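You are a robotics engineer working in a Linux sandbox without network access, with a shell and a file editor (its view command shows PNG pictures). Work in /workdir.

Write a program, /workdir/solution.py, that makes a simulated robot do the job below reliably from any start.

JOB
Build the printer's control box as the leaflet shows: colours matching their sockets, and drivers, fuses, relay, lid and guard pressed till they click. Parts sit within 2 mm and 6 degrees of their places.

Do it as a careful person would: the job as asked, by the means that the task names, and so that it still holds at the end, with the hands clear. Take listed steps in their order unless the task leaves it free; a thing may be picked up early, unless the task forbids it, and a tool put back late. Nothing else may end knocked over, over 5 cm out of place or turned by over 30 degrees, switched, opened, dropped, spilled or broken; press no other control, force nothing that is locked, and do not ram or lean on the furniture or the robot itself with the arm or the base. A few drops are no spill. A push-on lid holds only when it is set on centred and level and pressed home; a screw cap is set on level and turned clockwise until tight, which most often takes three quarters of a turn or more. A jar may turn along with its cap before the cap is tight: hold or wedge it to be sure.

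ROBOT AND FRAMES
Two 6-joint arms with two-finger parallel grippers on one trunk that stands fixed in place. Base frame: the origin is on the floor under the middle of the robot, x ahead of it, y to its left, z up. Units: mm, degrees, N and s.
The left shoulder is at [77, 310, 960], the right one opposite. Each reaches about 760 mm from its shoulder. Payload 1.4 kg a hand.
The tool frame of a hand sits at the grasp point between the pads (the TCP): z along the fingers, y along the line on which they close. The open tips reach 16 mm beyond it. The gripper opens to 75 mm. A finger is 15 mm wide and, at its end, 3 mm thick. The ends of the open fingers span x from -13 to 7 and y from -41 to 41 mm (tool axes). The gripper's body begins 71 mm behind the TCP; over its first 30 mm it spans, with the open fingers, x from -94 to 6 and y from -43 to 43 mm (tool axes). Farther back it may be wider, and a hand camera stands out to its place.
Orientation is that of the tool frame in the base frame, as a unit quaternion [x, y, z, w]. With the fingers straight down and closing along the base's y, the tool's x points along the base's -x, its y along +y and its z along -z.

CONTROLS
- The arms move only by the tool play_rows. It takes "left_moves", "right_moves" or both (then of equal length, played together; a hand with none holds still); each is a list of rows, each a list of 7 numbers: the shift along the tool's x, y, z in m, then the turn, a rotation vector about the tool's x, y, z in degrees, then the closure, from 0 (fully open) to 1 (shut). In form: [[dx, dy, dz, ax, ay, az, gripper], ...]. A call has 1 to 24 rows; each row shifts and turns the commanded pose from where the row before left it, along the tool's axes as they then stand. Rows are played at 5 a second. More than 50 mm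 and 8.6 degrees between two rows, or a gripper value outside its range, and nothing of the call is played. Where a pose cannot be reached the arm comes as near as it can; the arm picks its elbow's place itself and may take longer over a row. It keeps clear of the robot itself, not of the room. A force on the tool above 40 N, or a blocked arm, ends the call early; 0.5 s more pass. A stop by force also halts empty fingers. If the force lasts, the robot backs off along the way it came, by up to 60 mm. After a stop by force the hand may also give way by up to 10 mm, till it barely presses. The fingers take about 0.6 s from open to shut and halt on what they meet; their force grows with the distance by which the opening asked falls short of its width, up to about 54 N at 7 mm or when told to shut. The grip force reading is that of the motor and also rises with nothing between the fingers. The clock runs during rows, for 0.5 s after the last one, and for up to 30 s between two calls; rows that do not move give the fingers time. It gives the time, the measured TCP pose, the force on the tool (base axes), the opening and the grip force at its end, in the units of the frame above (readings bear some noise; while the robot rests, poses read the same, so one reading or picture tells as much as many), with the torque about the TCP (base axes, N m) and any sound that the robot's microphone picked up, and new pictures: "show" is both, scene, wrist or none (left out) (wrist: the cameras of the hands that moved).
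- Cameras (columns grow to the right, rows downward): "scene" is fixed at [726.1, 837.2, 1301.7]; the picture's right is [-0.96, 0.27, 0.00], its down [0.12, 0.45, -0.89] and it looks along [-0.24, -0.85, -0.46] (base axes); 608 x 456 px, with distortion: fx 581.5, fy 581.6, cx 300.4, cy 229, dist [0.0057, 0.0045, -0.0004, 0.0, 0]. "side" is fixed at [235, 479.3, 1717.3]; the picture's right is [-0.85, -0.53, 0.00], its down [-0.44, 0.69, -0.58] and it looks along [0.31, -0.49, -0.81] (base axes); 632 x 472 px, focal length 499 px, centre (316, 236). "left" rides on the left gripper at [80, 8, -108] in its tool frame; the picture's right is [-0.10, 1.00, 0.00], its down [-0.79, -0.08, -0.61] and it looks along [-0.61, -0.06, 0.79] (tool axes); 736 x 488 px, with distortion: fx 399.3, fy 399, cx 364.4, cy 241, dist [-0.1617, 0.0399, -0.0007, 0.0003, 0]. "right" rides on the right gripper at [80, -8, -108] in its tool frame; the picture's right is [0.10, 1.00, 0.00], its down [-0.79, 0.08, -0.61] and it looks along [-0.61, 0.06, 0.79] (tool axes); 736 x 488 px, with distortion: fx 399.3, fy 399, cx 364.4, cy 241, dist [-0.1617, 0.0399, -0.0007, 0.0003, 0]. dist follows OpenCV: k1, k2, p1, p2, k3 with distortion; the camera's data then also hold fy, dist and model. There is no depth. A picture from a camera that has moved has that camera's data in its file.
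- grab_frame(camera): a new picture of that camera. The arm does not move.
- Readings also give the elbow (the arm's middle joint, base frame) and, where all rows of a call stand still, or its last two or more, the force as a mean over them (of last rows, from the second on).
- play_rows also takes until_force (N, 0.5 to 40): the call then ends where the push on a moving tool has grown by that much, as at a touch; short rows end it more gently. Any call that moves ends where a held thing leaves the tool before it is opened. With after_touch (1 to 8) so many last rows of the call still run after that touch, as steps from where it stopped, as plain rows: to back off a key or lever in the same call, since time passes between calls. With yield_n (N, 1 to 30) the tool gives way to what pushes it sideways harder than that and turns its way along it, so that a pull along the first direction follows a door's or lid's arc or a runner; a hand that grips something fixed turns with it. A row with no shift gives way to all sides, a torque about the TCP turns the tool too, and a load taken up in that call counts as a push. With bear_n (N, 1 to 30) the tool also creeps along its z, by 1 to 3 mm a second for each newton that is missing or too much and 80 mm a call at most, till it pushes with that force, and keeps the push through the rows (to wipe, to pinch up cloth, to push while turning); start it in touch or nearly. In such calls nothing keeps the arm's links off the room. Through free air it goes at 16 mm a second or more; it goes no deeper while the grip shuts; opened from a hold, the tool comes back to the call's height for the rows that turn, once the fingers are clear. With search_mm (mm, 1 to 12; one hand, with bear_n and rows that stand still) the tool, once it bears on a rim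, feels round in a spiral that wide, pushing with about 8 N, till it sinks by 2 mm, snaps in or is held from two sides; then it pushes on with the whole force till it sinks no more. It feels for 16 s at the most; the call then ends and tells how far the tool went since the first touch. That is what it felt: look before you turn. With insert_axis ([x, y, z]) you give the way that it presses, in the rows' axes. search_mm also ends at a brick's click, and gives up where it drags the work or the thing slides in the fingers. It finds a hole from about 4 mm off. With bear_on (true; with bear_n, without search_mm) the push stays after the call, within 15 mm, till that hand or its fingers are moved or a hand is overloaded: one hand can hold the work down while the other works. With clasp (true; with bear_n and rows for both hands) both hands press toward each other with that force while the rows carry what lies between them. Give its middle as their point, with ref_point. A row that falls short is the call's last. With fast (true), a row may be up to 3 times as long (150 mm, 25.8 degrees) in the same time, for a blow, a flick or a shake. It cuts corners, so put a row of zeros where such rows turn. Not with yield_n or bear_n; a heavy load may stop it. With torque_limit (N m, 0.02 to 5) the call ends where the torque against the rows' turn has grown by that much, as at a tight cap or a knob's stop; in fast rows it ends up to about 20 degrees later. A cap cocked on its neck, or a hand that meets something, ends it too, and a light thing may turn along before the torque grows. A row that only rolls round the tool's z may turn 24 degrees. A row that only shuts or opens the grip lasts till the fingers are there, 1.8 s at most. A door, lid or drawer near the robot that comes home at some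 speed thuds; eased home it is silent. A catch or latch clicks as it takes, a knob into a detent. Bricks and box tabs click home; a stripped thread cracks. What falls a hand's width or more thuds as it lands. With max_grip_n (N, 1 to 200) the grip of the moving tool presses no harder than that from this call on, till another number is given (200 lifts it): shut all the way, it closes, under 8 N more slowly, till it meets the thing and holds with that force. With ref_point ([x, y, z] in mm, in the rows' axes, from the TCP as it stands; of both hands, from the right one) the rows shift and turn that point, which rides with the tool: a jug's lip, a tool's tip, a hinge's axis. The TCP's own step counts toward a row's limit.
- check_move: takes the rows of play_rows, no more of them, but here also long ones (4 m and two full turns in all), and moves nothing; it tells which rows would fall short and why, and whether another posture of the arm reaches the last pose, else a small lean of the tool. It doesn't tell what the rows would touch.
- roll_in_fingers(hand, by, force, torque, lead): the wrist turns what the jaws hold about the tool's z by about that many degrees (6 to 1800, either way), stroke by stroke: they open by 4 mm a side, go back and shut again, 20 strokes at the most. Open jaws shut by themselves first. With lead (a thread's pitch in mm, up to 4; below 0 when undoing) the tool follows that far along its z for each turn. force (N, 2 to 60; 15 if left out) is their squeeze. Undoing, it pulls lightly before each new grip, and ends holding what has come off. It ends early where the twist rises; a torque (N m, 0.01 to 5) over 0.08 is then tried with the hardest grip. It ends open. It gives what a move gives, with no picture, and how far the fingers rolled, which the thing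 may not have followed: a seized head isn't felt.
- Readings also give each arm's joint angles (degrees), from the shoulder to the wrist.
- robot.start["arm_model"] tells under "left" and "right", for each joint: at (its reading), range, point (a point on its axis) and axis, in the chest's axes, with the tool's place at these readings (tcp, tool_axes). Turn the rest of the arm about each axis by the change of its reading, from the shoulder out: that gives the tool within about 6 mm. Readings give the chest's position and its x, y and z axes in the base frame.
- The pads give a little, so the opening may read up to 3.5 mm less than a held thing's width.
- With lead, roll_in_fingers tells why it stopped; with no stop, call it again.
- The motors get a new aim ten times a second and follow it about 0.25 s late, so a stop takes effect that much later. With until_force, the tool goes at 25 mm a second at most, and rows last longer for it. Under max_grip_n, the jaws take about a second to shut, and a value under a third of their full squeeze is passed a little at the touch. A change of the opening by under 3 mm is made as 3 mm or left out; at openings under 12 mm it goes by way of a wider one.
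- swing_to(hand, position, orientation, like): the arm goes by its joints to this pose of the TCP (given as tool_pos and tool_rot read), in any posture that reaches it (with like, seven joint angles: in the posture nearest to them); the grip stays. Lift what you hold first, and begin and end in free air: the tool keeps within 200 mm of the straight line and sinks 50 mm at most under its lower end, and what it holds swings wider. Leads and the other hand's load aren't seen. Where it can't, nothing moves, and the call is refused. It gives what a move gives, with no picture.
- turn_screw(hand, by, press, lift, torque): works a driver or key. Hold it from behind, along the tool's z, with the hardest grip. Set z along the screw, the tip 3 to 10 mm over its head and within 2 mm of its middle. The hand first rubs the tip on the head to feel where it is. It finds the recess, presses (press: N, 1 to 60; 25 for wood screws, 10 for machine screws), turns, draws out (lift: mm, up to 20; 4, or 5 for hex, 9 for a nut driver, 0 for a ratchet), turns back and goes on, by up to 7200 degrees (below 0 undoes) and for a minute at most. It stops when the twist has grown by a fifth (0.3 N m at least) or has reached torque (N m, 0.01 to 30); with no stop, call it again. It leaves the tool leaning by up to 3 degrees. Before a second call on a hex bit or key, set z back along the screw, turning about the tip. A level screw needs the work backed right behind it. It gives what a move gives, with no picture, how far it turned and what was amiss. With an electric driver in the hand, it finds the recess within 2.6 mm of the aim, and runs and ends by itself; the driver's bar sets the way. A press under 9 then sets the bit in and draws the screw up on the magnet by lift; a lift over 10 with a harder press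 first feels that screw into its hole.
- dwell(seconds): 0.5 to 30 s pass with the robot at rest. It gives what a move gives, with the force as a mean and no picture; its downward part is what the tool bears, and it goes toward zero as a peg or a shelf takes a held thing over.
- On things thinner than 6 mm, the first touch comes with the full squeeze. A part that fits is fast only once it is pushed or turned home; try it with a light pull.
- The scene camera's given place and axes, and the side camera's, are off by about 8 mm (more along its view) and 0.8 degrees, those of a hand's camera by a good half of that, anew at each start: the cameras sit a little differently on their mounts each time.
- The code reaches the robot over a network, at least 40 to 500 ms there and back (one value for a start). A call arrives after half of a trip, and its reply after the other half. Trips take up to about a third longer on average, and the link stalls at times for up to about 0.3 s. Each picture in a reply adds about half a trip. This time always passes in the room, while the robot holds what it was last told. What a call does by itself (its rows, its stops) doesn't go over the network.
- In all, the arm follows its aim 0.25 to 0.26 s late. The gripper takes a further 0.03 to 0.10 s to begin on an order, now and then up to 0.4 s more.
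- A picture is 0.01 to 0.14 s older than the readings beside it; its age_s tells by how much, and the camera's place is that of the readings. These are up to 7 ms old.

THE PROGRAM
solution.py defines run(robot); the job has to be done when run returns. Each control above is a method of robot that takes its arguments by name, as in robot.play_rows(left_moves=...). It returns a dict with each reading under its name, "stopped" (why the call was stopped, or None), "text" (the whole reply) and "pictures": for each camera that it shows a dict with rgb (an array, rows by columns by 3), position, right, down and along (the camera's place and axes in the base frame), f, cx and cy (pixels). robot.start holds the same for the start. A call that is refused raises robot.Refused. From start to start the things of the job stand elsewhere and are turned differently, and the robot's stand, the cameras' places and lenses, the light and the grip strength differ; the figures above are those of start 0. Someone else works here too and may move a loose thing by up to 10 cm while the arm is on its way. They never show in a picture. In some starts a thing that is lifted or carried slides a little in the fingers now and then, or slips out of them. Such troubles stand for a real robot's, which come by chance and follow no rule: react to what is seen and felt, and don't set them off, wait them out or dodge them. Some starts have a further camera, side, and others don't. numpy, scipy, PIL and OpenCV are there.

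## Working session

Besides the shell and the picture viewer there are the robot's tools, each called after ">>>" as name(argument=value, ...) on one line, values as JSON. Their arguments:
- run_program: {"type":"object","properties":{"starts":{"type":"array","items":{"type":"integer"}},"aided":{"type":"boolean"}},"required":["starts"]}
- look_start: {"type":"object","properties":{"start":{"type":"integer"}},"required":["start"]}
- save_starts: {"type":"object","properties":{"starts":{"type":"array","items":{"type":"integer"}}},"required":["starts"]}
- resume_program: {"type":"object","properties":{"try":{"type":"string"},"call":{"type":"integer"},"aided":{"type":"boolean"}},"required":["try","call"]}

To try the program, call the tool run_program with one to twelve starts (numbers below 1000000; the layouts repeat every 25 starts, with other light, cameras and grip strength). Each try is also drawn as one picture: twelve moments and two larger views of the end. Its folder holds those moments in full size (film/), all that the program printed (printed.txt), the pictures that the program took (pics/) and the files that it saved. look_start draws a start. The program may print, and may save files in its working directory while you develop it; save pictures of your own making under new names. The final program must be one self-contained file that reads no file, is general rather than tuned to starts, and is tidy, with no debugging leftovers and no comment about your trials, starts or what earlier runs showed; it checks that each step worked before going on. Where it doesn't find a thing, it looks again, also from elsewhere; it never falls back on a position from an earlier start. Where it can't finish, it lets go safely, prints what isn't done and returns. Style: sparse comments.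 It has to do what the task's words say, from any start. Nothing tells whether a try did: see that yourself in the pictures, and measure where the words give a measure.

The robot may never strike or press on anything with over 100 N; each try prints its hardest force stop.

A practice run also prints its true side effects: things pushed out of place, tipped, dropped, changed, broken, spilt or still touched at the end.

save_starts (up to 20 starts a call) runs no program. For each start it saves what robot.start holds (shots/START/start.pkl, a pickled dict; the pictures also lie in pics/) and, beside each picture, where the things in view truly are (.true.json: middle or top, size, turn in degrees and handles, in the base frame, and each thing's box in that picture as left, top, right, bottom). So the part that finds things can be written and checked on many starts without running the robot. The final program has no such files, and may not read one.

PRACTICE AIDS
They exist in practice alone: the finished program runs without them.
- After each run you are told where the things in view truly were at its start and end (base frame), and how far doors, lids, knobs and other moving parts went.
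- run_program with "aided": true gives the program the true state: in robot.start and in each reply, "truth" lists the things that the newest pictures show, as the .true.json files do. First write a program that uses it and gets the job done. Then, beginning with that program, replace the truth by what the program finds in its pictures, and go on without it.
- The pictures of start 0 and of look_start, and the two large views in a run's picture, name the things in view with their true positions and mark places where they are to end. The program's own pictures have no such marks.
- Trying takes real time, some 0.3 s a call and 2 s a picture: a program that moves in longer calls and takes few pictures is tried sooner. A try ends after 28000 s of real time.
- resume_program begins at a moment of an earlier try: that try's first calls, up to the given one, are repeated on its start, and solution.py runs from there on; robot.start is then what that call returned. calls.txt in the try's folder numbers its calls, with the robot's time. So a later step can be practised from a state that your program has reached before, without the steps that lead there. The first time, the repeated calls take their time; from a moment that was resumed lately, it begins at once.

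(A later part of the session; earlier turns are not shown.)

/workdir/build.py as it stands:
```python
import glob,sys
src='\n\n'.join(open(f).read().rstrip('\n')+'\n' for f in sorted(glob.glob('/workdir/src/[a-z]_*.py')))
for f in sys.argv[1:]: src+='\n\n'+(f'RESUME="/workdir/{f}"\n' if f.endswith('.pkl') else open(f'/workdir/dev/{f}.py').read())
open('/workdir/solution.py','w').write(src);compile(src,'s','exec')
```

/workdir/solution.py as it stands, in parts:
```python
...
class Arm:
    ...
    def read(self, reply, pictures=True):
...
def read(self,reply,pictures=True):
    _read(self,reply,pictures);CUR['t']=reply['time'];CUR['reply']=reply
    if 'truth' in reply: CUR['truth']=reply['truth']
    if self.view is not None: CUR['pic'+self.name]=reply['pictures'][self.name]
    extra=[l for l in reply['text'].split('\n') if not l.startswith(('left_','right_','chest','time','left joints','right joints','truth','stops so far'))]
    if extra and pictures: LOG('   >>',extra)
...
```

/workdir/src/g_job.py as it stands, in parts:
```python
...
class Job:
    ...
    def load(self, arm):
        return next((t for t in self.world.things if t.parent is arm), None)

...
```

```bash
cd /workdir; cat dev/hooks.py dev/show.py dev/lk.py; ls runs/046_start52 | head -30; grep -n "relay" runs/046_start52/printed.txt | head -80
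```

```text
import pickle, time
np.set_printoptions(precision=2, suppress=True, linewidth=190)
LOOKS=[];VERB=[1];CUR={}
_match=World.match
def match(self,view,model,T,S,others,slack=5):
    f=_match(self,view,model,T,S,others,slack);CUR.setdefault('fits',[]).append(f);return f
World.match=match
_track=World.track
def track(self,arm,view,thing,widen=True):
    CUR['fits']=[];r=_track(self,arm,view,thing,widen)
    if widen or r is False and thing.colour!=SLATE: (CUR['log'].append if CUR.get('inlook') else lambda t:LOG('      +',t))('%s %s'%(thing.name,'-' if r is None else ('' if r else 'NO ')+'/'.join('%.2f,s%.0f'%(f.score,f.surprise) for f in CUR['fits'] if f is not None and f.seen)+' n%d'%CUR['fits'][0].seen))
    return r
World.track=track
_look=Arm.look
def look(self,*things,also=()):
    CUR['log']=[];CUR['inlook']=1;r=_look(self,*things,also=also);CUR['inlook']=0;w=self.world
    things=(*things,*[t.base for t in things if t.parent is self and t.base])
    items=[(t.model,w.relative(self,t)[0]) for t in (*things,*also) if w.known(t)]
    others=[s for s in w.screens(self) if not any(s[0] is m and np.allclose(s[1],T) for m,T in items)]
    n=len(LOOKS);LOOKS.append(1)
    cv2.imwrite('look%03d.jpg'%n,draw(self.last,items,1.5,[40,20,824,532],others=others),[1,88])
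    with open('looks.pkl','ab') as fh: pickle.dump(dict(n=n,hand=self.name,q=self.q,width=self.width,pic=CUR.get('pic'+self.name),x=w.x.copy(),P=w.P.astype('f4'),call=self.robot.__dict__.get('n',0),cam=w.locate(self)[0],tool=self.tool(),things={t.name:(w.where(t),getattr(t.parent,'name',None)) for t in w.things if w.known(t)}),fh)
    if VERB[0]: LOG('  look%03d'%n,self.name[0],'; '.join(CUR['log']))
    return r
Arm.look=look
_read=Arm.read
def read(self,reply,pictures=True):
    _read(self,reply,pictures);CUR['t']=reply['time'];CUR['reply']=reply
    if 'truth' in reply: CUR['truth']=reply['truth']
    if self.view is not None: CUR['pic'+self.name]=reply['pictures'][self.name]
    extra=[l for l in reply['text'].split('\n') if not l.startswith(('left_','right_','chest','time','left joints','right joints','truth','stops so far'))]
    if extra and pictures: LOG('   >>',extra)
Arm.read=read
_f=[]
def LOG(*a):
    with open('log.txt','a') as fh: print('%6.1f'%CUR.get('t',0),*a,file=fh)

def err(A,B): return untwist(inv(A)@B)*[1,1,1,57.3,57.3,57.3]
def wrapm(cls,name,fn):
    old=getattr(cls,name)
    def new(self,*a,**k):
        t=CUR.get('t',0);c=time.process_time();r=old(self,*a,**k);CUR['dt']=CUR.get('t',0)-t;CUR['cpu']=time.process_time()-c;fn(self,r,*a,**k);return r
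    setattr(cls,name,new)
_nudge=Arm.nudge
def nudge(self,dq,show=False):
    q=self.q;d=self.drag.copy();_nudge(self,dq,show);CUR['nn']=CUR.get('nn',0)+1
    with open('nudges.pkl','ab') as fh: pickle.dump((self.name,q,dq,self.q-q,d,self.force,CUR['nn']),fh)
Arm.nudge=nudge
def _cr(s,r,*a,**k): LOG('  creep',r,CUR.get('nn',0));CUR['nn']=0
wrapm(Arm,'creep',_cr)
def _pl(s,r,part,places,*a,**k):
    if sys._getframe(3).f_code.co_name=='rests': return
    if r is None: LOG('PLAN',part.name,None,len(places),'cpu %.1f'%CUR['cpu']);return
    A=s.world.where(part)@r.grasp;B=r.place@r.grasp;CUR['seat']=None
    LOG('PLAN',part.name,r.arm.name,'w',r.width,'tilt %.0f %.0f'%(tilt_of(A),tilt_of(B)),r.arm.solve(A).round(),r.arm.solve(B).round(),'to',r.place[:3,3].round(),'yaw %.0f up %.2f'%(heading(r.place),r.place[2,2]),'cpu %.1f'%CUR['cpu'])
wrapm(Job,'plan',_pl)
wrapm(Job,'take',lambda s,r,part,plan:LOG(' took',part.name,plan.arm.width,err(inv(plan.grasp),s.in_hand(part))))
wrapm(Job,'set_down',lambda s,r,part:LOG(' set',part.name,err(part.plan.place,s.world.where(part))))
_gap=Job.gap
def gap(s,part,seat): CUR['gap']=(s,part,seat);return _gap(s,part,seat)
Job.gap=gap
def G(): return err(np.eye(4),_gap(*CUR['gap']))
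wrapm(Job,'line_up',lambda s,r,part,seat,off:LOG(' lined',part.name,np.round(off,1),G()))
wrapm(Arm,'sink',lambda s,r,mm:LOG('  sink',G()[:3] if 'gap' in CUR else '',s.force))
wrapm(Arm,'press',lambda s,r,f,p,w:LOG('  press',f,'%.2f'%(G()[2]+GIVE*f),G()[:2],s.force))

import sys, types, io
class _Counter:
    def __init__(s,robot): s.r=robot;s.n=0;s.start=robot.start;s.Refused=robot.Refused
    def __getattr__(s,k):
        f=getattr(s.r,k)
        def g(**a): s.n+=1;return f(**a)
        return g
def save_state(job,tag):
    sys.modules[__name__]=types.SimpleNamespace(**globals())
    class P(pickle.Pickler):
        def persistent_id(s,o): return 'robot' if o is job.robot else 'view' if isinstance(o,View) else None
    with open('state_%03d_%s.pkl'%(job.robot.n,tag.replace(' ','')),'wb') as fh: P(fh).dump(job)
def load_state(fn,robot):
    class U(pickle.Unpickler):
        def persistent_load(s,p): return robot if p=='robot' else None
        def find_class(s,m,n): return globals()[n] if m.startswith('<') else super().find_class(m,n)
    return U(open(fn,'rb')).load()

def _id(s,r,arm,view,thing,point):
    b=s.best;LOG('  ident',thing.name,point.round(),None if r is None else 'lead %.0f'%r,'' if b is None else '%.2f c%.2f n%d s%.0f'%(b.score,b.colours,b.seen,b.surprise),'' if thing.T is None else 'yaw %.0f up %s'%(heading(thing.T),thing.T[2,:3].round(1)),'cpu %.1f'%CUR['cpu'])
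wrapm(Finder,'identify',_id)
wrapm(Finder,'find_tray',lambda s,r,a,v,t:r and LOG('  tray',t.T[:3,3].round(),round(heading(t.T))))
wrapm(Job,'is_home',lambda s,r,arm,part,seat:LOG('HOME' if r else 'NOT HOME',part.name,G()))
wrapm(Job,'search',lambda s,r,near:CUR['dt'] and LOG('SEARCHED %.0fs cpu %.0f'%(CUR['dt'],CUR['cpu'])))
_install=Job.install
def install(s,part): save_state(s,part.name);_install(s,part)
Job.install=install
_recover=Job.recover
def recover(s,t): LOG('TROUBLE',t);return _recover(s,t)
Job.recover=recover
_run=run
def run(robot):
    if not RESUME: _run(_Counter(robot));print('t',CUR['t']);return
    robot=_Counter(robot);robot.n=int(RESUME.split('state_')[1][:3]);job=refresh(load_state(RESUME,robot))
    def build(job):
        while job.todo: job.install(job.todo[0]);job.todo.pop(0)
    cls=Job;cls.build=build;cls.__init__=lambda *a:None;cls.__new__=lambda *a:job
    if 'before' in globals(): before(job)
    _run(robot);print('t',CUR['t'])
def refresh(job):
    r=types.SimpleNamespace(start=pickle.load(open('/workdir/shots/0/start.pkl','rb')));new=Job(r)
    for a,b in zip(job.world.things,new.world.things):
        for k,v in vars(b).items():
            if k not in('T','parent','slot','base','plan'): setattr(a,k,v)
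    for k,v in vars(new).items():
        if k not in vars(job): setattr(job,k,v)
    for a in job.arms:
        a.shapes={}
        for k,v in vars(new.left).items():
            if k not in vars(a): setattr(a,k,v)
    return job
RESUME=None
_sync0=Arm.sync
def _sync1(self,q=None):
    q0=self.q;t=CUR.get('t',0);_sync0(self,q)
    with open('syncs.pkl','ab') as fh: pickle.dump((self.name,q0,self.q-q0,q is None,CUR.get('t',0)-t),fh)
Arm.sync=_sync1
def draw(view,items,scale=3,box=None,margin=15,others=(),gamma=.8,dots=True):
    im=(255*(view.image[...,::-1].clip(0,255)/255)**gamma).astype(np.uint8)
    U=[view.pixel(xf(T,m.edges(view,T,[o for o in items if o[1] is not T]+list(others))['P'])) for m,T in items]
    if box is None:
        uv=np.vstack(U+[np.zeros((0,2))])
        if not len(uv): uv=np.array([[0,0],view.size])
        box=np.r_[np.maximum(uv.min(0)-margin,0),uv.max(0)+margin]
    box=np.array(box).astype(int)
    im=cv2.resize(im[box[1]:box[3],box[0]:box[2]],None,fx=scale,fy=scale,interpolation=cv2.INTER_CUBIC)
    for uv,c in zip(U,[(0,255,255),(255,0,255),(255,255,0),(255,255,255)]*5):
        for p in ((uv-box[:2]+.5)*scale-.5 if dots else ()): cv2.circle(im,tuple(np.rint(p*16).astype(int)),10 if scale>1.5 else 6,c,-1,cv2.LINE_AA,4)
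    return np.ascontiguousarray(im[::-1,::-1])
def sheet(ims,cols,fn,scale=1,label=True):
    ims=[cv2.resize(im,None,fx=scale,fy=scale,interpolation=cv2.INTER_CUBIC if scale>1 else cv2.INTER_AREA) if scale!=1 else im.copy() for im in ims]
    H=max(i.shape[0] for i in ims);W=max(i.shape[1] for i in ims)
    out=np.zeros((H*((len(ims)+cols-1)//cols),W*cols,3),np.uint8)
    for i,im in enumerate(ims):
        if label: cv2.putText(im,str(i if label is True else label[i]),(4,18),0,.6,(0,255,255),2)
        out[i//cols*H:i//cols*H+im.shape[0],i%cols*W:i%cols*W+im.shape[1]]=im
    cv2.imwrite(fn,out)
def info(mm,deg): return np.linalg.inv(spread(mm,deg))
def locate(view,model,T,prior,span=20,others=(),scales=(1,),turns=(0,),blur=1):
    best=[]
    for k in scales:
        for a in turns:
            T1=T@pose(model.centre,spin(2,a))@pose(-model.centre);T1[:3,3]+=xf(T,model.centre)*(k-1)
            best.append(sweep(view,model,T1,span,others,blur))
    best.sort(key=lambda b:-b[0])
    return max((Fit(view,model,T1,T1,prior,others,(5*blur,4,3,2,1.5)) for s,T1 in best[:3]),key=lambda r:r.score)
def ba(make,par,VT,fixed=(),iters=6,prior=None,reach=(3,2,1.5),T0s=None,sig=2.,others=None):
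    prior=info(20,5) if prior is None else prior
    keys=[k for k in par if k not in fixed];par=dict(par);VT=list(VT)
    from scipy.spatial import cKDTree
    for it in range(iters):
        M=make(**par);dP=[]
        for k in keys:
            M2=make(**{**par,k:par[k]+1e-3});d,j=cKDTree(M2.P).query(M.P);dP.append((M2.P[j]-M.P)/1e-3*(d<.01)[:,None])
        dP=np.array(dP);A=np.eye(len(keys))/sig**2;b=np.zeros(len(keys));sc=[];rms=[]
        for j,(v,T) in enumerate(VT):
            F=Fit(v,M,T,T0s[j] if T0s else T,prior,others[j] if others else (),reach);VT[j]=(v,F.T);sc.append(F.score);E=F.edges
            if E is None or F.score<.25: continue
            J=E['J'];G=np.einsum('nc,knc->nk',J[:,:3],dP[:,E['i']]);w=E['used']*2
            Hi=np.linalg.inv((J*w[:,None]).T@J+prior);C=(G*w[:,None]).T@J
            A+=(G*w[:,None]).T@G-C@Hi@C.T;b+=G.T@(w*E['miss']);rms.append(np.sqrt((w*E['miss']**2).sum()/w.sum()))
        for k,x in zip(keys,np.linalg.solve(A,b)): par[k]+=x*1.2
    print('scores',np.array(sc),'rms',np.mean(rms))
    print(', '.join('%s=%.2f'%(k,par[k]) for k in par))
    return par,VT
def reading(o,h): return pose(o[h+'_tool_pos'],Rotation.from_quat(o[h+'_tool_rot']).as_matrix())
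import sys,cv2,numpy as np,glob
exec(open('/workdir/dev/show.py').read())
d=glob.glob('/workdir/runs/%s*'%sys.argv[1])[0];ns=[int(a) for a in sys.argv[2].split(',')];mode=sys.argv[3] if len(sys.argv)>3 else 'f'
ims=[cv2.imread(f'{d}/look{n:03d}.jpg') for n in ns]
if mode=='c': sheet([i[250:700,340:840] for i in ims],3,'/workdir/v/a.png',label=ns)
else: sheet(ims,2 if len(ns)<5 else 3,'/workdir/v/a.png',.7 if len(ns)<5 else .5,label=ns)
calls.txt
film
film.png
log.txt
look000.jpg
look001.jpg
look002.jpg
look003.jpg
look004.jpg
look005.jpg
look006.jpg
look007.jpg
look008.jpg
look009.jpg
look010.jpg
look011.jpg
look012.jpg
look013.jpg
look014.jpg
look015.jpg
look016.jpg
look017.jpg
look018.jpg
look019.jpg
look020.jpg
look021.jpg
look022.jpg
look023.jpg
look024.jpg
look025.jpg
1:Again with the relay: the relay is not where it was.
```

```bash
cd /workdir; for s in 52 55 56; do echo == $s; awk '/HOME yellow/{f=1} f{print} /lined relay/{exit}' runs/046_start$s/log.txt | cut -c1-200; done
```

```text
== 52
 631.5 HOME yellow fuse [-0.03 -0.19  0.14  0.16  0.01  0.03]
 631.5 PLAN relay None 2 cpu 0.1
 631.5 PLAN relay right w 22.5 tilt 7 6 [-20.  61.  57.  58.  95.  82.] [ 20.  42.  92.  43.  82. -87.] to [ 471. -184.  762.] yaw 15 up 0.00 cpu 0.4
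 644.9   look091 r relay 0.64,s1 n114
 648.1   look092 r relay 0.55,s2/0.57,s0 n123
 651.4   look093 r relay 0.54,s0/0.54,s0 n122
 665.3   creep True 9
 668.6 TROUBLE the relay is not where it was
 677.4   look094 r 
 681.1   look095 r 
 681.1   ident relay [ 528. -455.  765.] lead 26 0.80 c0.80 n128 s0 yaw 166 up [1. 0. 0.] cpu 3.2
 681.1 SEARCHED 9s cpu 4
 681.1 PLAN relay None 2 cpu 0.1
 681.1 PLAN relay right w 22.5 tilt 5 6 [-14.  60.  61.  56.  84. -94.] [16. 43. 90. 43. 94. 88.] to [ 470. -164.  762.] yaw 15 up 0.00 cpu 0.4
 691.4   look096 r relay 0.71,s1 n114
 694.6   look097 r relay 0.76,s1 n120
 697.5   look098 r relay 0.76,s1 n118
 700.0   creep True 1
 704.5   look099 r relay 0.69,s1 n95
 704.5  took relay 21.2 [-0.2  -0.44  0.09 -0.28 -0.16  0.75]
 713.5   look100 r relay 0.73,s1 n95
 718.6   creep True 1
 720.3   sink [-0.03 -0.19  0.14] [-0.75 -0.26  2.8 ]
 726.3   look101 r relay 0.77,s0 n120
 726.3  set relay [-0.08  0.23  1.69  0.19 -0.45  0.32]
 726.3 PLAN relay None 2 cpu 0.1
 726.3 PLAN relay right w 19.0 tilt 51 -39 [ 21.  29. 143. -48.  92.   1.] [ 40.  44. 108.  20. 127. -99.] to [ 459. -167.  754.] yaw 135 up 1.00 cpu 1.0
 734.1   look102 r relay 0.82,s0 n57
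 737.7   look103 r relay 0.82,s1 n63
 740.9   look104 r relay 0.74,s1 n64
 745.1   creep True 2
 749.7   look105 r relay 0.84,s0 n34
 749.7  took relay 18.0 [-0.78 -0.03  0.56  0.02  0.32  0.1 ]
 758.1   look106 r relay 0.80,s0 n34
 761.7   creep True 0
 763.5   sink [-0.03 -0.2   0.15] [-0.26 -0.16  2.31]
 769.4   look107 r relay 0.84,s0 n48
 769.4  set relay [ 0.78  2.48 -0.04  0.07  0.17  0.27]
 769.4 PLAN relay right w 15.2 tilt 6 6 [ 21.  45.  86.  41.  86. -26.] [38. 58. 60. 55. 92. 35.] to [434.  -9. 765.] yaw 90 up 1.00 cpu 0.1
 776.0   look108 r relay 0.81,s0 n69
 779.3   look109 r relay 0.78,s0 n70
 782.3   look110 r relay 0.70,s1 n75
 787.6   creep True 3
 792.2   look111 r relay 0.70,s2 n48
 792.2  took relay 14.4 [ 0.01 -1.23 -0.09 -1.21 -0.04  0.03]
 796.6   look112 r relay 0.64,s1 n46
 796.6       + board 0.61,s3 n329
 799.2   look113 r relay 0.63,s1 n47
 799.2       + board 0.61,s1 n294
 812.1   creep True 8
 812.9   look114 r relay 0.58,s0 n46
 812.9       + board 0.61,s1 n303
 812.9  lined relay [0. 0.] [ 1.31 -2.18 12.9   0.53 -0.06  0.07]
== 55
 637.0 HOME yellow fuse [ 0.01 -0.18  0.12  0.13  0.05  0.05]
 637.0 PLAN relay None 2 cpu 0.0
 637.0 PLAN relay right w 22.5 tilt 7 6 [-17.  44.  92.  41.  96.  63.] [ 35.  45.  90.  45.  84. -83.] to [420. -64. 762.] yaw 30 up 0.00 cpu 0.5
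 649.1   look095 r relay 0.70,s1 n119
 652.5   look096 r relay NO 0.03,s0/0.04,s0/0.13,s15 n118
 652.5 TROUBLE the relay is not where it was
 661.0   look097 r 
 665.2   look098 r 
 665.2   ident relay [ 488. -399.  765.] lead 36 0.68 c0.85 n148 s1 yaw -171 up [1. 0. 0.] cpu 3.4
 665.2 SEARCHED 9s cpu 4
 665.2 PLAN relay None 2 cpu 0.1
 665.2 PLAN relay right w 22.5 tilt 7 6 [-17.  50.  81.  46.  96.  63.] [ 23.  45.  89.  45.  84. -81.] to [ 464. -145.  762.] yaw 15 up 0.00 cpu 0.7
 674.7   look099 r relay 0.72,s1 n119
 678.0   look100 r relay 0.74,s2 n128
 681.4   look101 r relay 0.77,s1 n122
 687.0   creep True 3
 691.8   look102 r relay 0.72,s1 n90
 691.8  took relay 21.7 [-0.49 -0.36  0.08  0.07 -0.03  0.12]
 701.9   look103 r relay 0.58,s0 n89
 709.0   creep True 2
 711.0   sink [ 0.01 -0.18  0.12] [-0.56 -0.37  3.36]
 717.2   look104 r relay 0.66,s1 n129
 717.2  set relay [-0.   -1.65  3.31 -0.41 -1.87  0.39]
 717.2 PLAN relay None 2 cpu 0.1
 717.2 PLAN relay right w 19.0 tilt 41 -36 [ 21.  28. 132. -19.  96.   5.] [ 39.  54.  86.  48. 126. -77.] to [ 452. -145.  755.] yaw 120 up 0.97 cpu 1.3
 725.5   look105 r relay 0.74,s2 n62
 729.0   look106 r relay 0.83,s0 n34
 732.3   look107 r relay -
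 736.9   creep True 2
 741.7   look108 r relay 0.78,s2 n47
 741.7  took relay 17.7 [-1.23  0.    0.18 -0.02  1.35 -0.05]
 749.8   look109 r relay 0.79,s1 n62
 753.8   creep True 0
 755.7   sink [ 0.01 -0.19  0.13] [-1.84 -1.58  2.75]
 762.0   look110 r relay 0.87,s1 n50
 762.0  set relay [-2.55  4.05 -0.76 -0.03 15.61  0.55]
 762.0 PLAN relay right w 15.2 tilt 6 6 [21. 46. 85. 43. 90. -9.] [46. 44. 86. 47. 95. 54.] to [327.  21. 764.] yaw 82 up 1.00 cpu 0.1
 768.9   look111 r relay 0.79,s1 n70
 772.4   look112 r relay 0.72,s0 n72
 775.6   look113 r relay 0.66,s0 n72
 781.2   creep True 3
 786.0   look114 r relay 0.62,s1 n55
 786.0  took relay 14.6 [ 0.14  0.29 -0.12 -0.63 -0.24 -0.08]
 790.6   look115 r relay 0.62,s1 n47
 790.6       + board 0.58,s8 n376
 793.8   look116 r relay 0.57,s0 n47
 793.8       + board 0.58,s1 n332
 801.4   creep True 4
 802.3   look117 r relay 0.58,s0 n48
 802.3       + board 0.59,s1 n328
 802.3  lined relay [0. 0.] [ 2.74 -1.86 12.84  0.34 -0.34 -0.03]
== 56
 808.9 HOME yellow fuse [-0.12 -0.15  0.12  0.1  -0.06  0.06]
 808.9 PLAN relay None 2 cpu 0.1
 808.9 PLAN relay right w 22.5 tilt 7 6 [-27.  56.  68.  47.  84. -32.] [-22.  36. 106.  35.  94.  84.] to [ 428. -423.  761.] yaw -15 up 0.00 cpu 0.6
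 822.9   look102 r relay 0.78,s1 n114
 826.4   look103 r relay NO 0.04,s0/0.04,s0/0.04,s0 n119
 826.4 TROUBLE the relay is not where it was
 834.2   look104 r 
 838.4   look105 r 
 838.4   ident relay [ 542. -508.  765.] lead 29 0.74 c0.93 n139 s1 yaw 91 up [ 1. -0.  0.] cpu 3.4
 838.4 SEARCHED 8s cpu 4
 838.4 PLAN relay None 2 cpu 0.1
 838.4 PLAN relay right w 19.0 tilt -6 -6 [ -16.   64.   55.   55.   94. -105.] [-17.  48.  85.  50.  89.  -1.] to [ 428. -423.  761.] yaw -15 up 0.00 cpu 0.6
 850.2   look106 r relay 0.75,s2 n91
 853.7   look107 r relay 0.74,s1 n100
 857.2   look108 r relay 0.70,s1 n99
 865.3   creep True 4
 870.3   look109 r relay 0.69,s0 n56
 870.3  took relay 18.1 [ 0.06  0.06 -0.17 -0.13  0.76 -0.08]
 878.2   look110 r relay 0.71,s0 n56
 885.6   creep True 2
 887.6   sink [-0.12 -0.15  0.12] [-1.53  0.59  2.13]
 894.3   look111 r relay 0.82,s1 n100
 894.3  set relay [ 0.05  0.85  5.24  0.34 -0.56 -0.15]
 894.3 PLAN relay None 2 cpu 0.1
 894.3 PLAN relay right w 19.0 tilt 49 -36 [-19.  22. 152. -46.  84.  -2.] [  1.  44. 106.  37. 123. -70.] to [ 392. -440.  754.] yaw 75 up 0.99 cpu 1.4
 900.8   look112 r relay 0.77,s3 n82
 904.4   look113 r relay 0.79,s2 n63
 907.9   look114 r relay 0.72,s1 n64
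 916.5   creep True 4
 921.5   look115 r relay 0.68,s0 n44
 921.5  took relay 18.1 [ 0.84 -0.02 -0.58  0.01 -0.57 -0.09]
 929.9   look116 r relay 0.58,s0 n44
 935.6   creep True 1
 937.6   sink [-0.12 -0.15  0.12] [-1.37 -0.11  0.98]
 944.2   look117 r relay 0.89,s0 n56
 944.2  set relay [ 0.24  3.9  -0.51 -0.23  6.26  0.09]
 944.2 PLAN relay right w 15.2 tilt 6 6 [-21.  33. 107.  30.  88.  -6.] [ 43.  27. 115.  31.  92.  42.] to [297. -73. 764.] yaw 90 up 1.00 cpu 0.1
 951.4   look118 r fan NO 0.54,s2 n53; relay 0.80,s4 n69
 955.0   look119 r relay 0.73,s0 n70
 958.7   look120 r relay 0.69,s0 n76
 968.5   creep True 5
 973.5   look121 r relay 0.70,s1 n53
 973.5  took relay 14.4 [ 0.04 -0.03 -0.33  0.63 -0.14 -0.06]
 981.0   look122 r relay 0.73,s1 n46
 981.0       + board 0.65,s5 n349
 984.5   look123 r relay 0.65,s0 n46
 984.5       + board 0.64,s2 n295
 989.5   creep True 2
 990.5   look124 r relay 0.59,s0 n47
 990.5       + board 0.65,s3 n325
 993.4   creep True 1
 994.4   look125 r relay 0.62,s0 n47
 994.4       + board 0.64,s1 n325
 994.4  lined relay [0. 0.] [ 2.44 -3.48 13.94  0.06  0.02 -0.15]
```

```bash
cd /workdir; for s in 46 48 50 53 51; do echo == $s; grep -B7 -A5 TROUBLE runs/046_start$s/log.txt | cut -c1-210; done
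```

```text
== 46
 672.7   creep True 1
 677.7   look092 r relay 0.57,s1 n100
 677.7  took relay 17.6 [-0.17 -0.11  0.83 -0.15 -0.46  0.01]
 686.3   look093 r relay 0.35,s1/0.52,s0/0.76,s21 n44
 695.5   creep True 0
 697.4   sink [-0.05 -0.15  0.1 ] [-3.43 -1.32  7.06]
 703.6   look094 r relay NO 0.30,s3/0.31,s2/0.29,s6 n85
 703.6 TROUBLE the relay is not where it was
 710.3   look095 r 
 714.1   look096 r 
 714.1   ident relay [ 467. -167.  765.] lead 32 0.69 c0.86 n139 s0 yaw 163 up [ 1. -0.  0.] cpu 3.2
 714.1 SEARCHED 8s cpu 4
 714.1 PLAN relay None 2 cpu 0.1
 714.1 PLAN relay right w 22.5 tilt 7 6 [ 18.  48.  84.  47.  84. -49.] [13. 46. 88. 49. 95. 93.] to [ 471. -162.  762.] yaw 15 up 0.00 cpu 0.9
 723.5   look097 r relay 0.70,s1 n120
 727.0   look098 r relay NO 0.03,s0/0.05,s0/0.32,s22 n119
 727.0 TROUBLE the relay is not where it was
 735.2   look099 r 
 739.3   look100 r 
 739.3   ident relay [ 478. -194.  765.] lead 31 0.67 c0.85 n142 s0 yaw 163 up [ 1. -0. -0.] cpu 3.5
 739.3 SEARCHED 9s cpu 4
 739.3 PLAN relay None 2 cpu 0.1
== 48
 636.3   press 15 -0.18 [1.61 0.47] [ 0.21 -0.84 16.31]
 642.9   look081 l board 0.60,s0 n416; yellow fuse 0.66,s2 n46
 642.9 HOME yellow fuse [-0.1  -0.17  0.13  0.12 -0.07  0.04]
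 642.9 PLAN relay None 2 cpu 0.0
 642.9 PLAN relay right w 22.5 tilt 25 24 [-25.  65.  52.  35.  96.   5.] [-18.  48.  82.  49. 116.  98.] to [ 460. -492.  762.] yaw -30 up 0.00 cpu 0.1
 657.1   look082 r relay 0.78,s5 n118
 660.6   look083 r relay NO 0.06,s0/0.06,s0/0.12,s19 n120
 660.6 TROUBLE the relay is not where it was
 668.1   look084 r 
 672.4   look085 r 
 672.4   ident relay [ 631. -533.  765.] lead 30 0.76 c0.95 n123 s2 yaw 53 up [ 1. -0. -0.] cpu 3.4
 672.4 SEARCHED 8s cpu 4
 672.4 PLAN relay None 2 cpu 0.0
 672.4 PLAN relay right w 22.5 tilt 34 33 [-18.  77.  32.  36. 102.  12.] [-12.  45.  90.  41. 126.  89.] to [ 461. -469.  762.] yaw -15 up 0.00 cpu 0.1
 679.6   look086 r relay 0.73,s8 n121
 683.1   look087 r relay 0.74,s7 n121
 686.4   look088 r relay 0.50,s1/0.70,s9 n112
 686.4 TROUBLE a pose is out of reach
 690.6 PLAN relay None 2 cpu 0.0
 690.6 PLAN relay right w 22.5 tilt 43 42 [-17.  68.  53.  13. 104.  10.] [-10.  59.  67.  53. 135.  92.] to [ 513. -490.  762.] yaw -15 up 0.00 cpu 0.1
 694.0   look089 r relay 0.60,s5 n50
 697.6   look090 r relay 0.75,s16 n121
 700.9   look091 r relay 0.68,s10 n103
== 50
 312.0 HOME board [-0.14 -0.23  0.28 -0.27 -0.02 -0.01]
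 312.0 PLAN driver 1 left w 12.0 tilt 16 15 [10. 40. 96. 23. 94.  7.] [ 37.  58.  59.  45. 100.  33.] to [482.   6. 763.] yaw -90 up 1.00 cpu 0.0
 317.4   look041 l driver 1 0.75,s0 n186
 320.6   look042 l driver 1 0.81,s1 n186
 323.9   look043 l driver 1 0.82,s0 n181
 331.1   creep True 4
 332.0    >> ['stopped in row 1 (left hand): the force on the tool passed its limit at 40 N (the readings are from after the stop); the commanded pose is now the measured one']
 332.8 TROUBLE the left arm was stopped: stopped in row 1 (left hand): the force on the tool passed its limit at 40 N (the readings are from after the stop); the commanded pose is now the measured one
 336.2 PLAN driver 1 left w 12.0 tilt 15 15 [10. 40. 95. 24. 94.  7.] [ 37.  58.  59.  45. 100.  33.] to [481.   7. 763.] yaw -90 up 1.00 cpu 0.0
 339.1   look044 l driver 1 NO 0.01,s0/0.01,s0/0.01,s0 n184
 339.1 TROUBLE the driver 1 is not where it was
 344.7   look045 l 
 348.9   look046 l 
 348.9   ident driver 1 [540. 162. 765.] lead 35 0.80 c0.78 n140 s1 yaw -160 up [ 0.   1.  -0.3] cpu 5.6
 348.9 SEARCHED 8s cpu 6
 348.9 PLAN driver 1 None 1 cpu 0.0
== 53
 328.8    >> ['heard: snap']
 328.8   press 15 0.93 [-1.69 -0.97] [ 1.16 -0.48 17.92]
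 335.4   look043 l board 0.60,s0 n790; driver 1 0.58,s1 n153
 335.4 HOME driver 1 [ 0.06  0.2   0.12 -0.15 -0.12  0.05]
 335.4 PLAN driver 2 left w 12.0 tilt 6 6 [-3. 48. 82. 48. 91. -7.] [36. 49. 78. 52. 94. 28.] to [403.  36. 764.] yaw -97 up 1.00 cpu 0.0
 340.8   look044 l driver 2 0.66,s1 n183
 344.4   look045 l driver 2 NO 0.05,s0/0.07,s4/0.06,s0 n183
 344.4 TROUBLE the driver 2 is not where it was
 352.0   look046 l 
 356.1   look047 l 
 356.1   ident driver 2 [419. 330. 765.] lead 35 0.64 c0.72 n194 s0 yaw -96 up [-0. -0.  1.] cpu 4.9
 356.1 SEARCHED 8s cpu 5
 356.1 PLAN driver 2 left w 12.0 tilt 5 6 [ -4.  36. 104.  38.  91. -11.] [36. 49. 78. 52. 94. 28.] to [403.  36. 764.] yaw -97 up 1.00 cpu 0.0
== 51
 864.5   press 15 -2.88 [0.82 1.37] [-1.57 -1.68 16.75]
 866.4    >> ['heard: snap']
 866.4   press 18 -3.40 [1.46 2.43] [-0.2  -1.03 21.01]
 873.2   look104 r case -; lid 0.74,s2 n355
 873.2 HOME lid [ 0.07 -0.03 -0.04  0.02  0.08  0.04]
 873.2 PLAN fan right w 40 tilt 3 3 [  3.  32. 113.  32.  91.  94.] [ 41.  59.  51.  68.  91. 101.] to [418.  54. 805.] yaw 29 up 1.00 cpu 0.0
 882.1   look105 r fan NO 0.03,s0/0.03,s0/0.09,s24 n192
 882.1 TROUBLE the fan is not where it was
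 893.0   look106 r 
 897.9   look107 r 
 897.9   ident fan [ 466. -308.  758.] lead 69 0.73 c1.00 n188 s0 yaw 3 up [ 0. -0.  1.] cpu 0.8
 897.9 SEARCHED 12s cpu 2
 897.9 PLAN fan right w 40 tilt 3 3 [-7. 42. 95. 39. 91. 79.] [ 40.  59.  51.  68.  91. 100.] to [418.  54. 805.] yaw 29 up 1.00 cpu 0.1
```

```bash
cd /workdir; rm -f v/a.png; python dev/lk.py 046_start50 42,43,44,46 c; grep -h -B3 "force on the tool passed" runs/04[0-6]*/log.txt runs/03[0-9]*/log.txt | grep -v TROUBLE | cut -c1-150 | head -70
```

```text
 555.5   press 15 3.07 [-0.63 -2.56] [ 0.48  0.31 17.86]
 557.3   press 18 2.70 [-1.37 -3.55] [-1.4   2.09 21.27]
 559.0   press 21 0.92 [-2.85 -5.56] [ 1.05 -0.17 23.84]
 560.4    >> ['heard: snap', 'stopped in row 4 (left hand): the force on the tool passed its limit at 56 N (the readings are from after the stop); the
--
 542.9   look066 l driver 3 0.80,s0 n175
 546.3   look067 l driver 3 0.75,s1 n181
 557.1   creep True 6
 558.2    >> ['stopped in row 1 (left hand): the force on the tool passed its limit at 40 N (the readings are from after the stop); the commanded pose
--
 320.6   look042 l driver 1 0.81,s1 n186
 323.9   look043 l driver 1 0.82,s0 n181
 331.1   creep True 4
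 332.0    >> ['stopped in row 1 (left hand): the force on the tool passed its limit at 40 N (the readings are from after the stop); the commanded pose
--
1023.3   press 11 6.60 [-0.36  0.18] [ 0.13  0.27 13.04]
1025.3   press 15 6.19 [0.08 0.37] [ 0.59 -0.42 17.25]
1027.2   press 18 3.33 [0.   1.68] [ 0.56 -0.63 19.54]
1028.8    >> ['heard: snap', 'stopped in row 4 (left hand): the force on the tool passed its limit at 40 N (the readings are from after the stop); the
--
 833.1   press 16 -0.70 [ 0.09 -0.01] [ 0.14  2.77 18.11]
 834.7   press 21 -0.10 [ 0.09 -0.01] [ 0.56  3.3  22.25]
 836.3   press 25 0.38 [ 0.09 -0.01] [ 0.48  4.62 26.81]
 837.8    >> ['stopped in row 5 (left hand): the force on the tool passed its limit at 40 N (the readings are from after the stop); the commanded pose
--
 474.4   look063 l driver 3 0.74,s2 n183
 477.9   look064 l driver 3 0.76,s1 n179
 484.2   creep True 4
 485.3    >> ['stopped in row 1 (left hand): the force on the tool passed its limit at 40 N (the readings are from after the stop); the commanded pose
```

View /workdir/v/a.png

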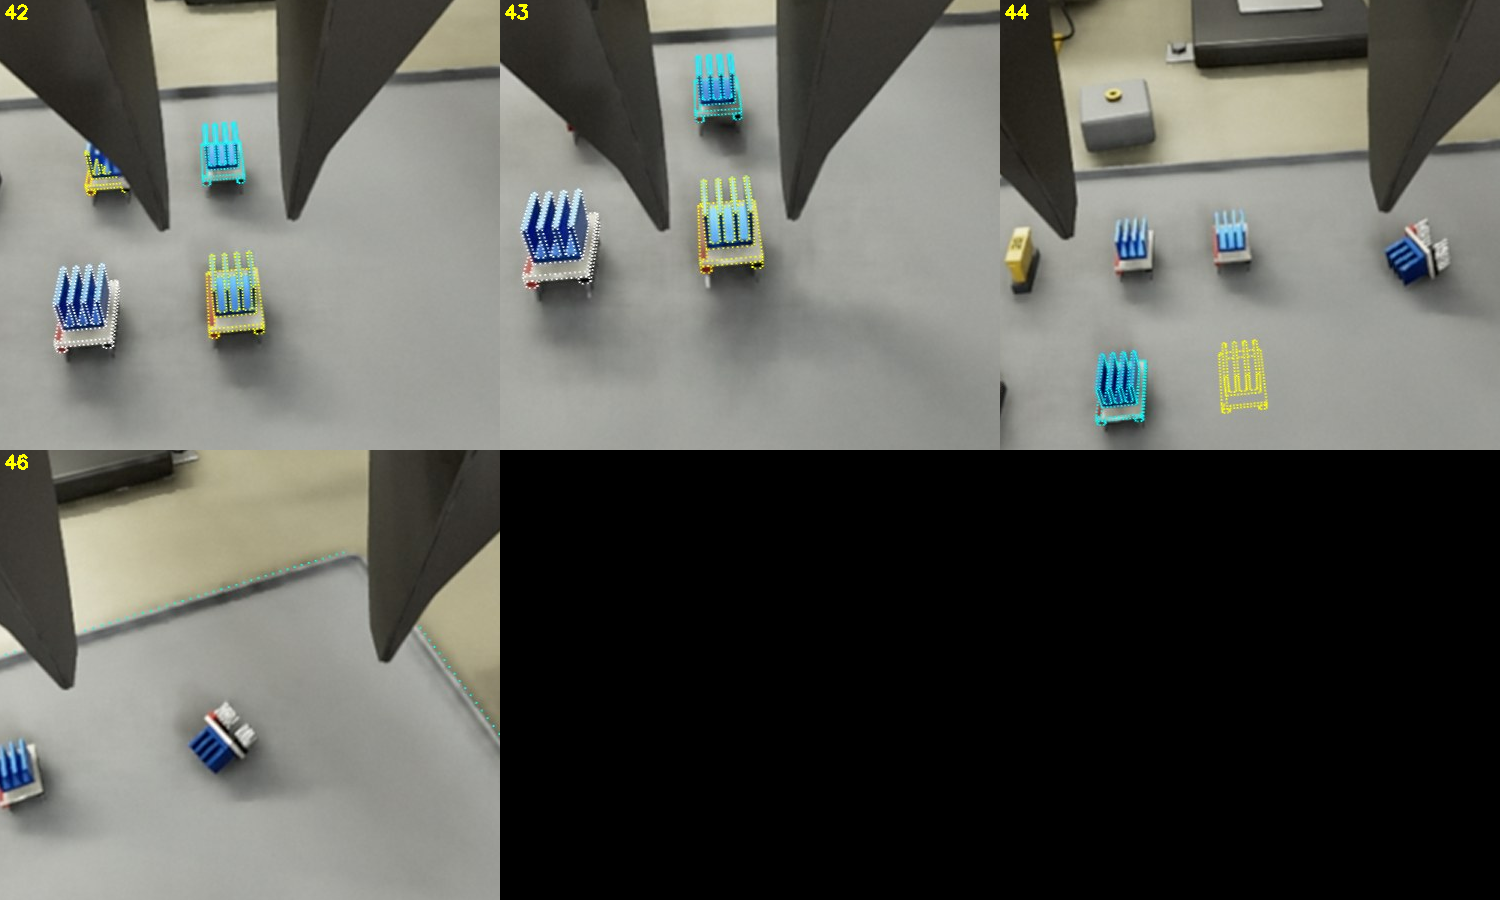

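```bash
cd /workdir; head -3 runs/046_start50/calls.txt; awk '{ if ($0 ~ /33[0-9]\.[0-9]/) print }' runs/046_start50/calls.txt | cut -c1-260 | head -20; grep -l "TROUBLE the .* arm was stopped" runs/0[234]*/log.txt; python - <<'E'
import pickle
f=open('/workdir/runs/046_start50/syncs.pkl','rb')
while True:
    try: r=pickle.load(f)
    except EOFError: break
    if r[3]: print(r)
E
```

```text
1 1.2 s swing_to
2 2.2 s swing_to
3 6.9 s play_rows
94 331.1 s play_rows
95 332.0 s play_rows
96 332.8 s swing_to
97 336.2 s play_rows
98 339.1 s play_rows
runs/024_start0/log.txt
runs/026_start4/log.txt
runs/026_start7/log.txt
runs/027_start12/log.txt
runs/027_start13/log.txt
runs/028_start11/log.txt
runs/028_start16/log.txt
runs/029_start4/log.txt
runs/030_start21/log.txt
runs/035_start8/log.txt
runs/044_start44/log.txt
runs/046_start50/log.txt
('left', array([-31.41817629,   6.16782447, 102.1617587 ,  72.7967656 ,
        90.81122214, -30.81981006]), array([-0.01000781, -0.01851   ,  0.02059409, -0.00222532,  0.00019527,
       -0.0100069 ]), True, 1.2)
('right', array([29.77538597, 13.08793692, 93.03611137, 73.73733724, 89.2831922 ,
       28.8495204 ]), array([ 6.41037127e-03,  3.01001528e-02, -3.72475104e-02,  7.06772852e-03,
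        1.53003467e-05,  6.41084756e-03]), True, 1.0000000000000002)
('left', array([ 9.99467344, 39.78474155, 95.46500653, 23.2899103 , 93.83096845,
        6.95267596]), array([-0.01308709, -0.02628829, -0.00623586,  0.03170968, -0.00478985,
       -0.01220625]), True, 0.8000000000000114)
```

```bash
cd /workdir; cp -r src dev/src_046; cat dev/ed.py; python build.py; awk 'length>120{print FILENAME": "FNR": "length}' src/*.py; python -m pyflakes solution.py 2>&1 | head; python -m pycodestyle --max-line-length=120 solution.py 2>&1 | head -5; python - <<'E'
import ast,re,collections
s=open('/workdir/solution.py').read();t=ast.parse(s)
names=collections.Counter(re.findall(r'[A-Za-z_]\w*',s))
defs=set()
for n in ast.walk(t):
    if isinstance(n,(ast.FunctionDef,ast.ClassDef)): defs.add(n.name)
    if isinstance(n,ast.Name) and isinstance(n.ctx,ast.Store): defs.add(n.id)
    if isinstance(n,ast.Attribute) and isinstance(n.ctx,ast.Store): defs.add(n.attr)
print([d for d in defs if names[d]<2])
loads={n.attr for n in ast.walk(t) if isinstance(n,ast.Attribute) and isinstance(n.ctx,ast.Load)}
print([n.attr for n in ast.walk(t) if isinstance(n,ast.Attribute) and isinstance(n.ctx,ast.Store) and n.attr not in loads])
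for f in ast.walk(t):
    if isinstance(f,ast.FunctionDef):
        st={n.id for n in ast.walk(f) if isinstance(n,ast.Name) and isinstance(n.ctx,ast.Store)}|{a.arg for a in f.args.args}
        ld={n.id for n in ast.walk(f) if isinstance(n,ast.Name) and isinstance(n.ctx,ast.Load)}
        if st-ld-{'_'}: print(f.name,st-ld-{'_'})
E
```

```text
import glob
def sub(k,a,b,n=1):
    fn=glob.glob('/workdir/src/%s_*.py'%k)[0] if len(k)==1 else k
    s=open(fn).read();assert s.count(a)==n,(fn,a,s.count(a));open(fn,'w').write(s.replace(a,b))
def cut(k,a,b):
    fn=glob.glob('/workdir/src/%s_*.py'%k)[0];s=open(fn).read();i=s.index(a);j=s.index(b,i) if b else len(s);return s[i:j]
def rep(k,a,b,new): sub(k,cut(k,a,b),new)
src/b_vision.py: 30: 130
src/c_parts.py: 91: 121
src/c_parts.py: 95: 124
src/d_world.py: 192: 121
src/g_job.py: 64: 123
src/g_job.py: 66: 121
src/g_job.py: 70: 122
src/g_job.py: 76: 124
src/g_job.py: 255: 124
src/g_job.py: 299: 122
src/g_job.py: 348: 122
src/g_job.py: 443: 129
python3.13: No module named pyflakes
python3.13: No module named pycodestyle
['heading', 'run']
['force', 'best']
__init__ {'colour'}
match {'self'}
least_tilt {'self'}
```

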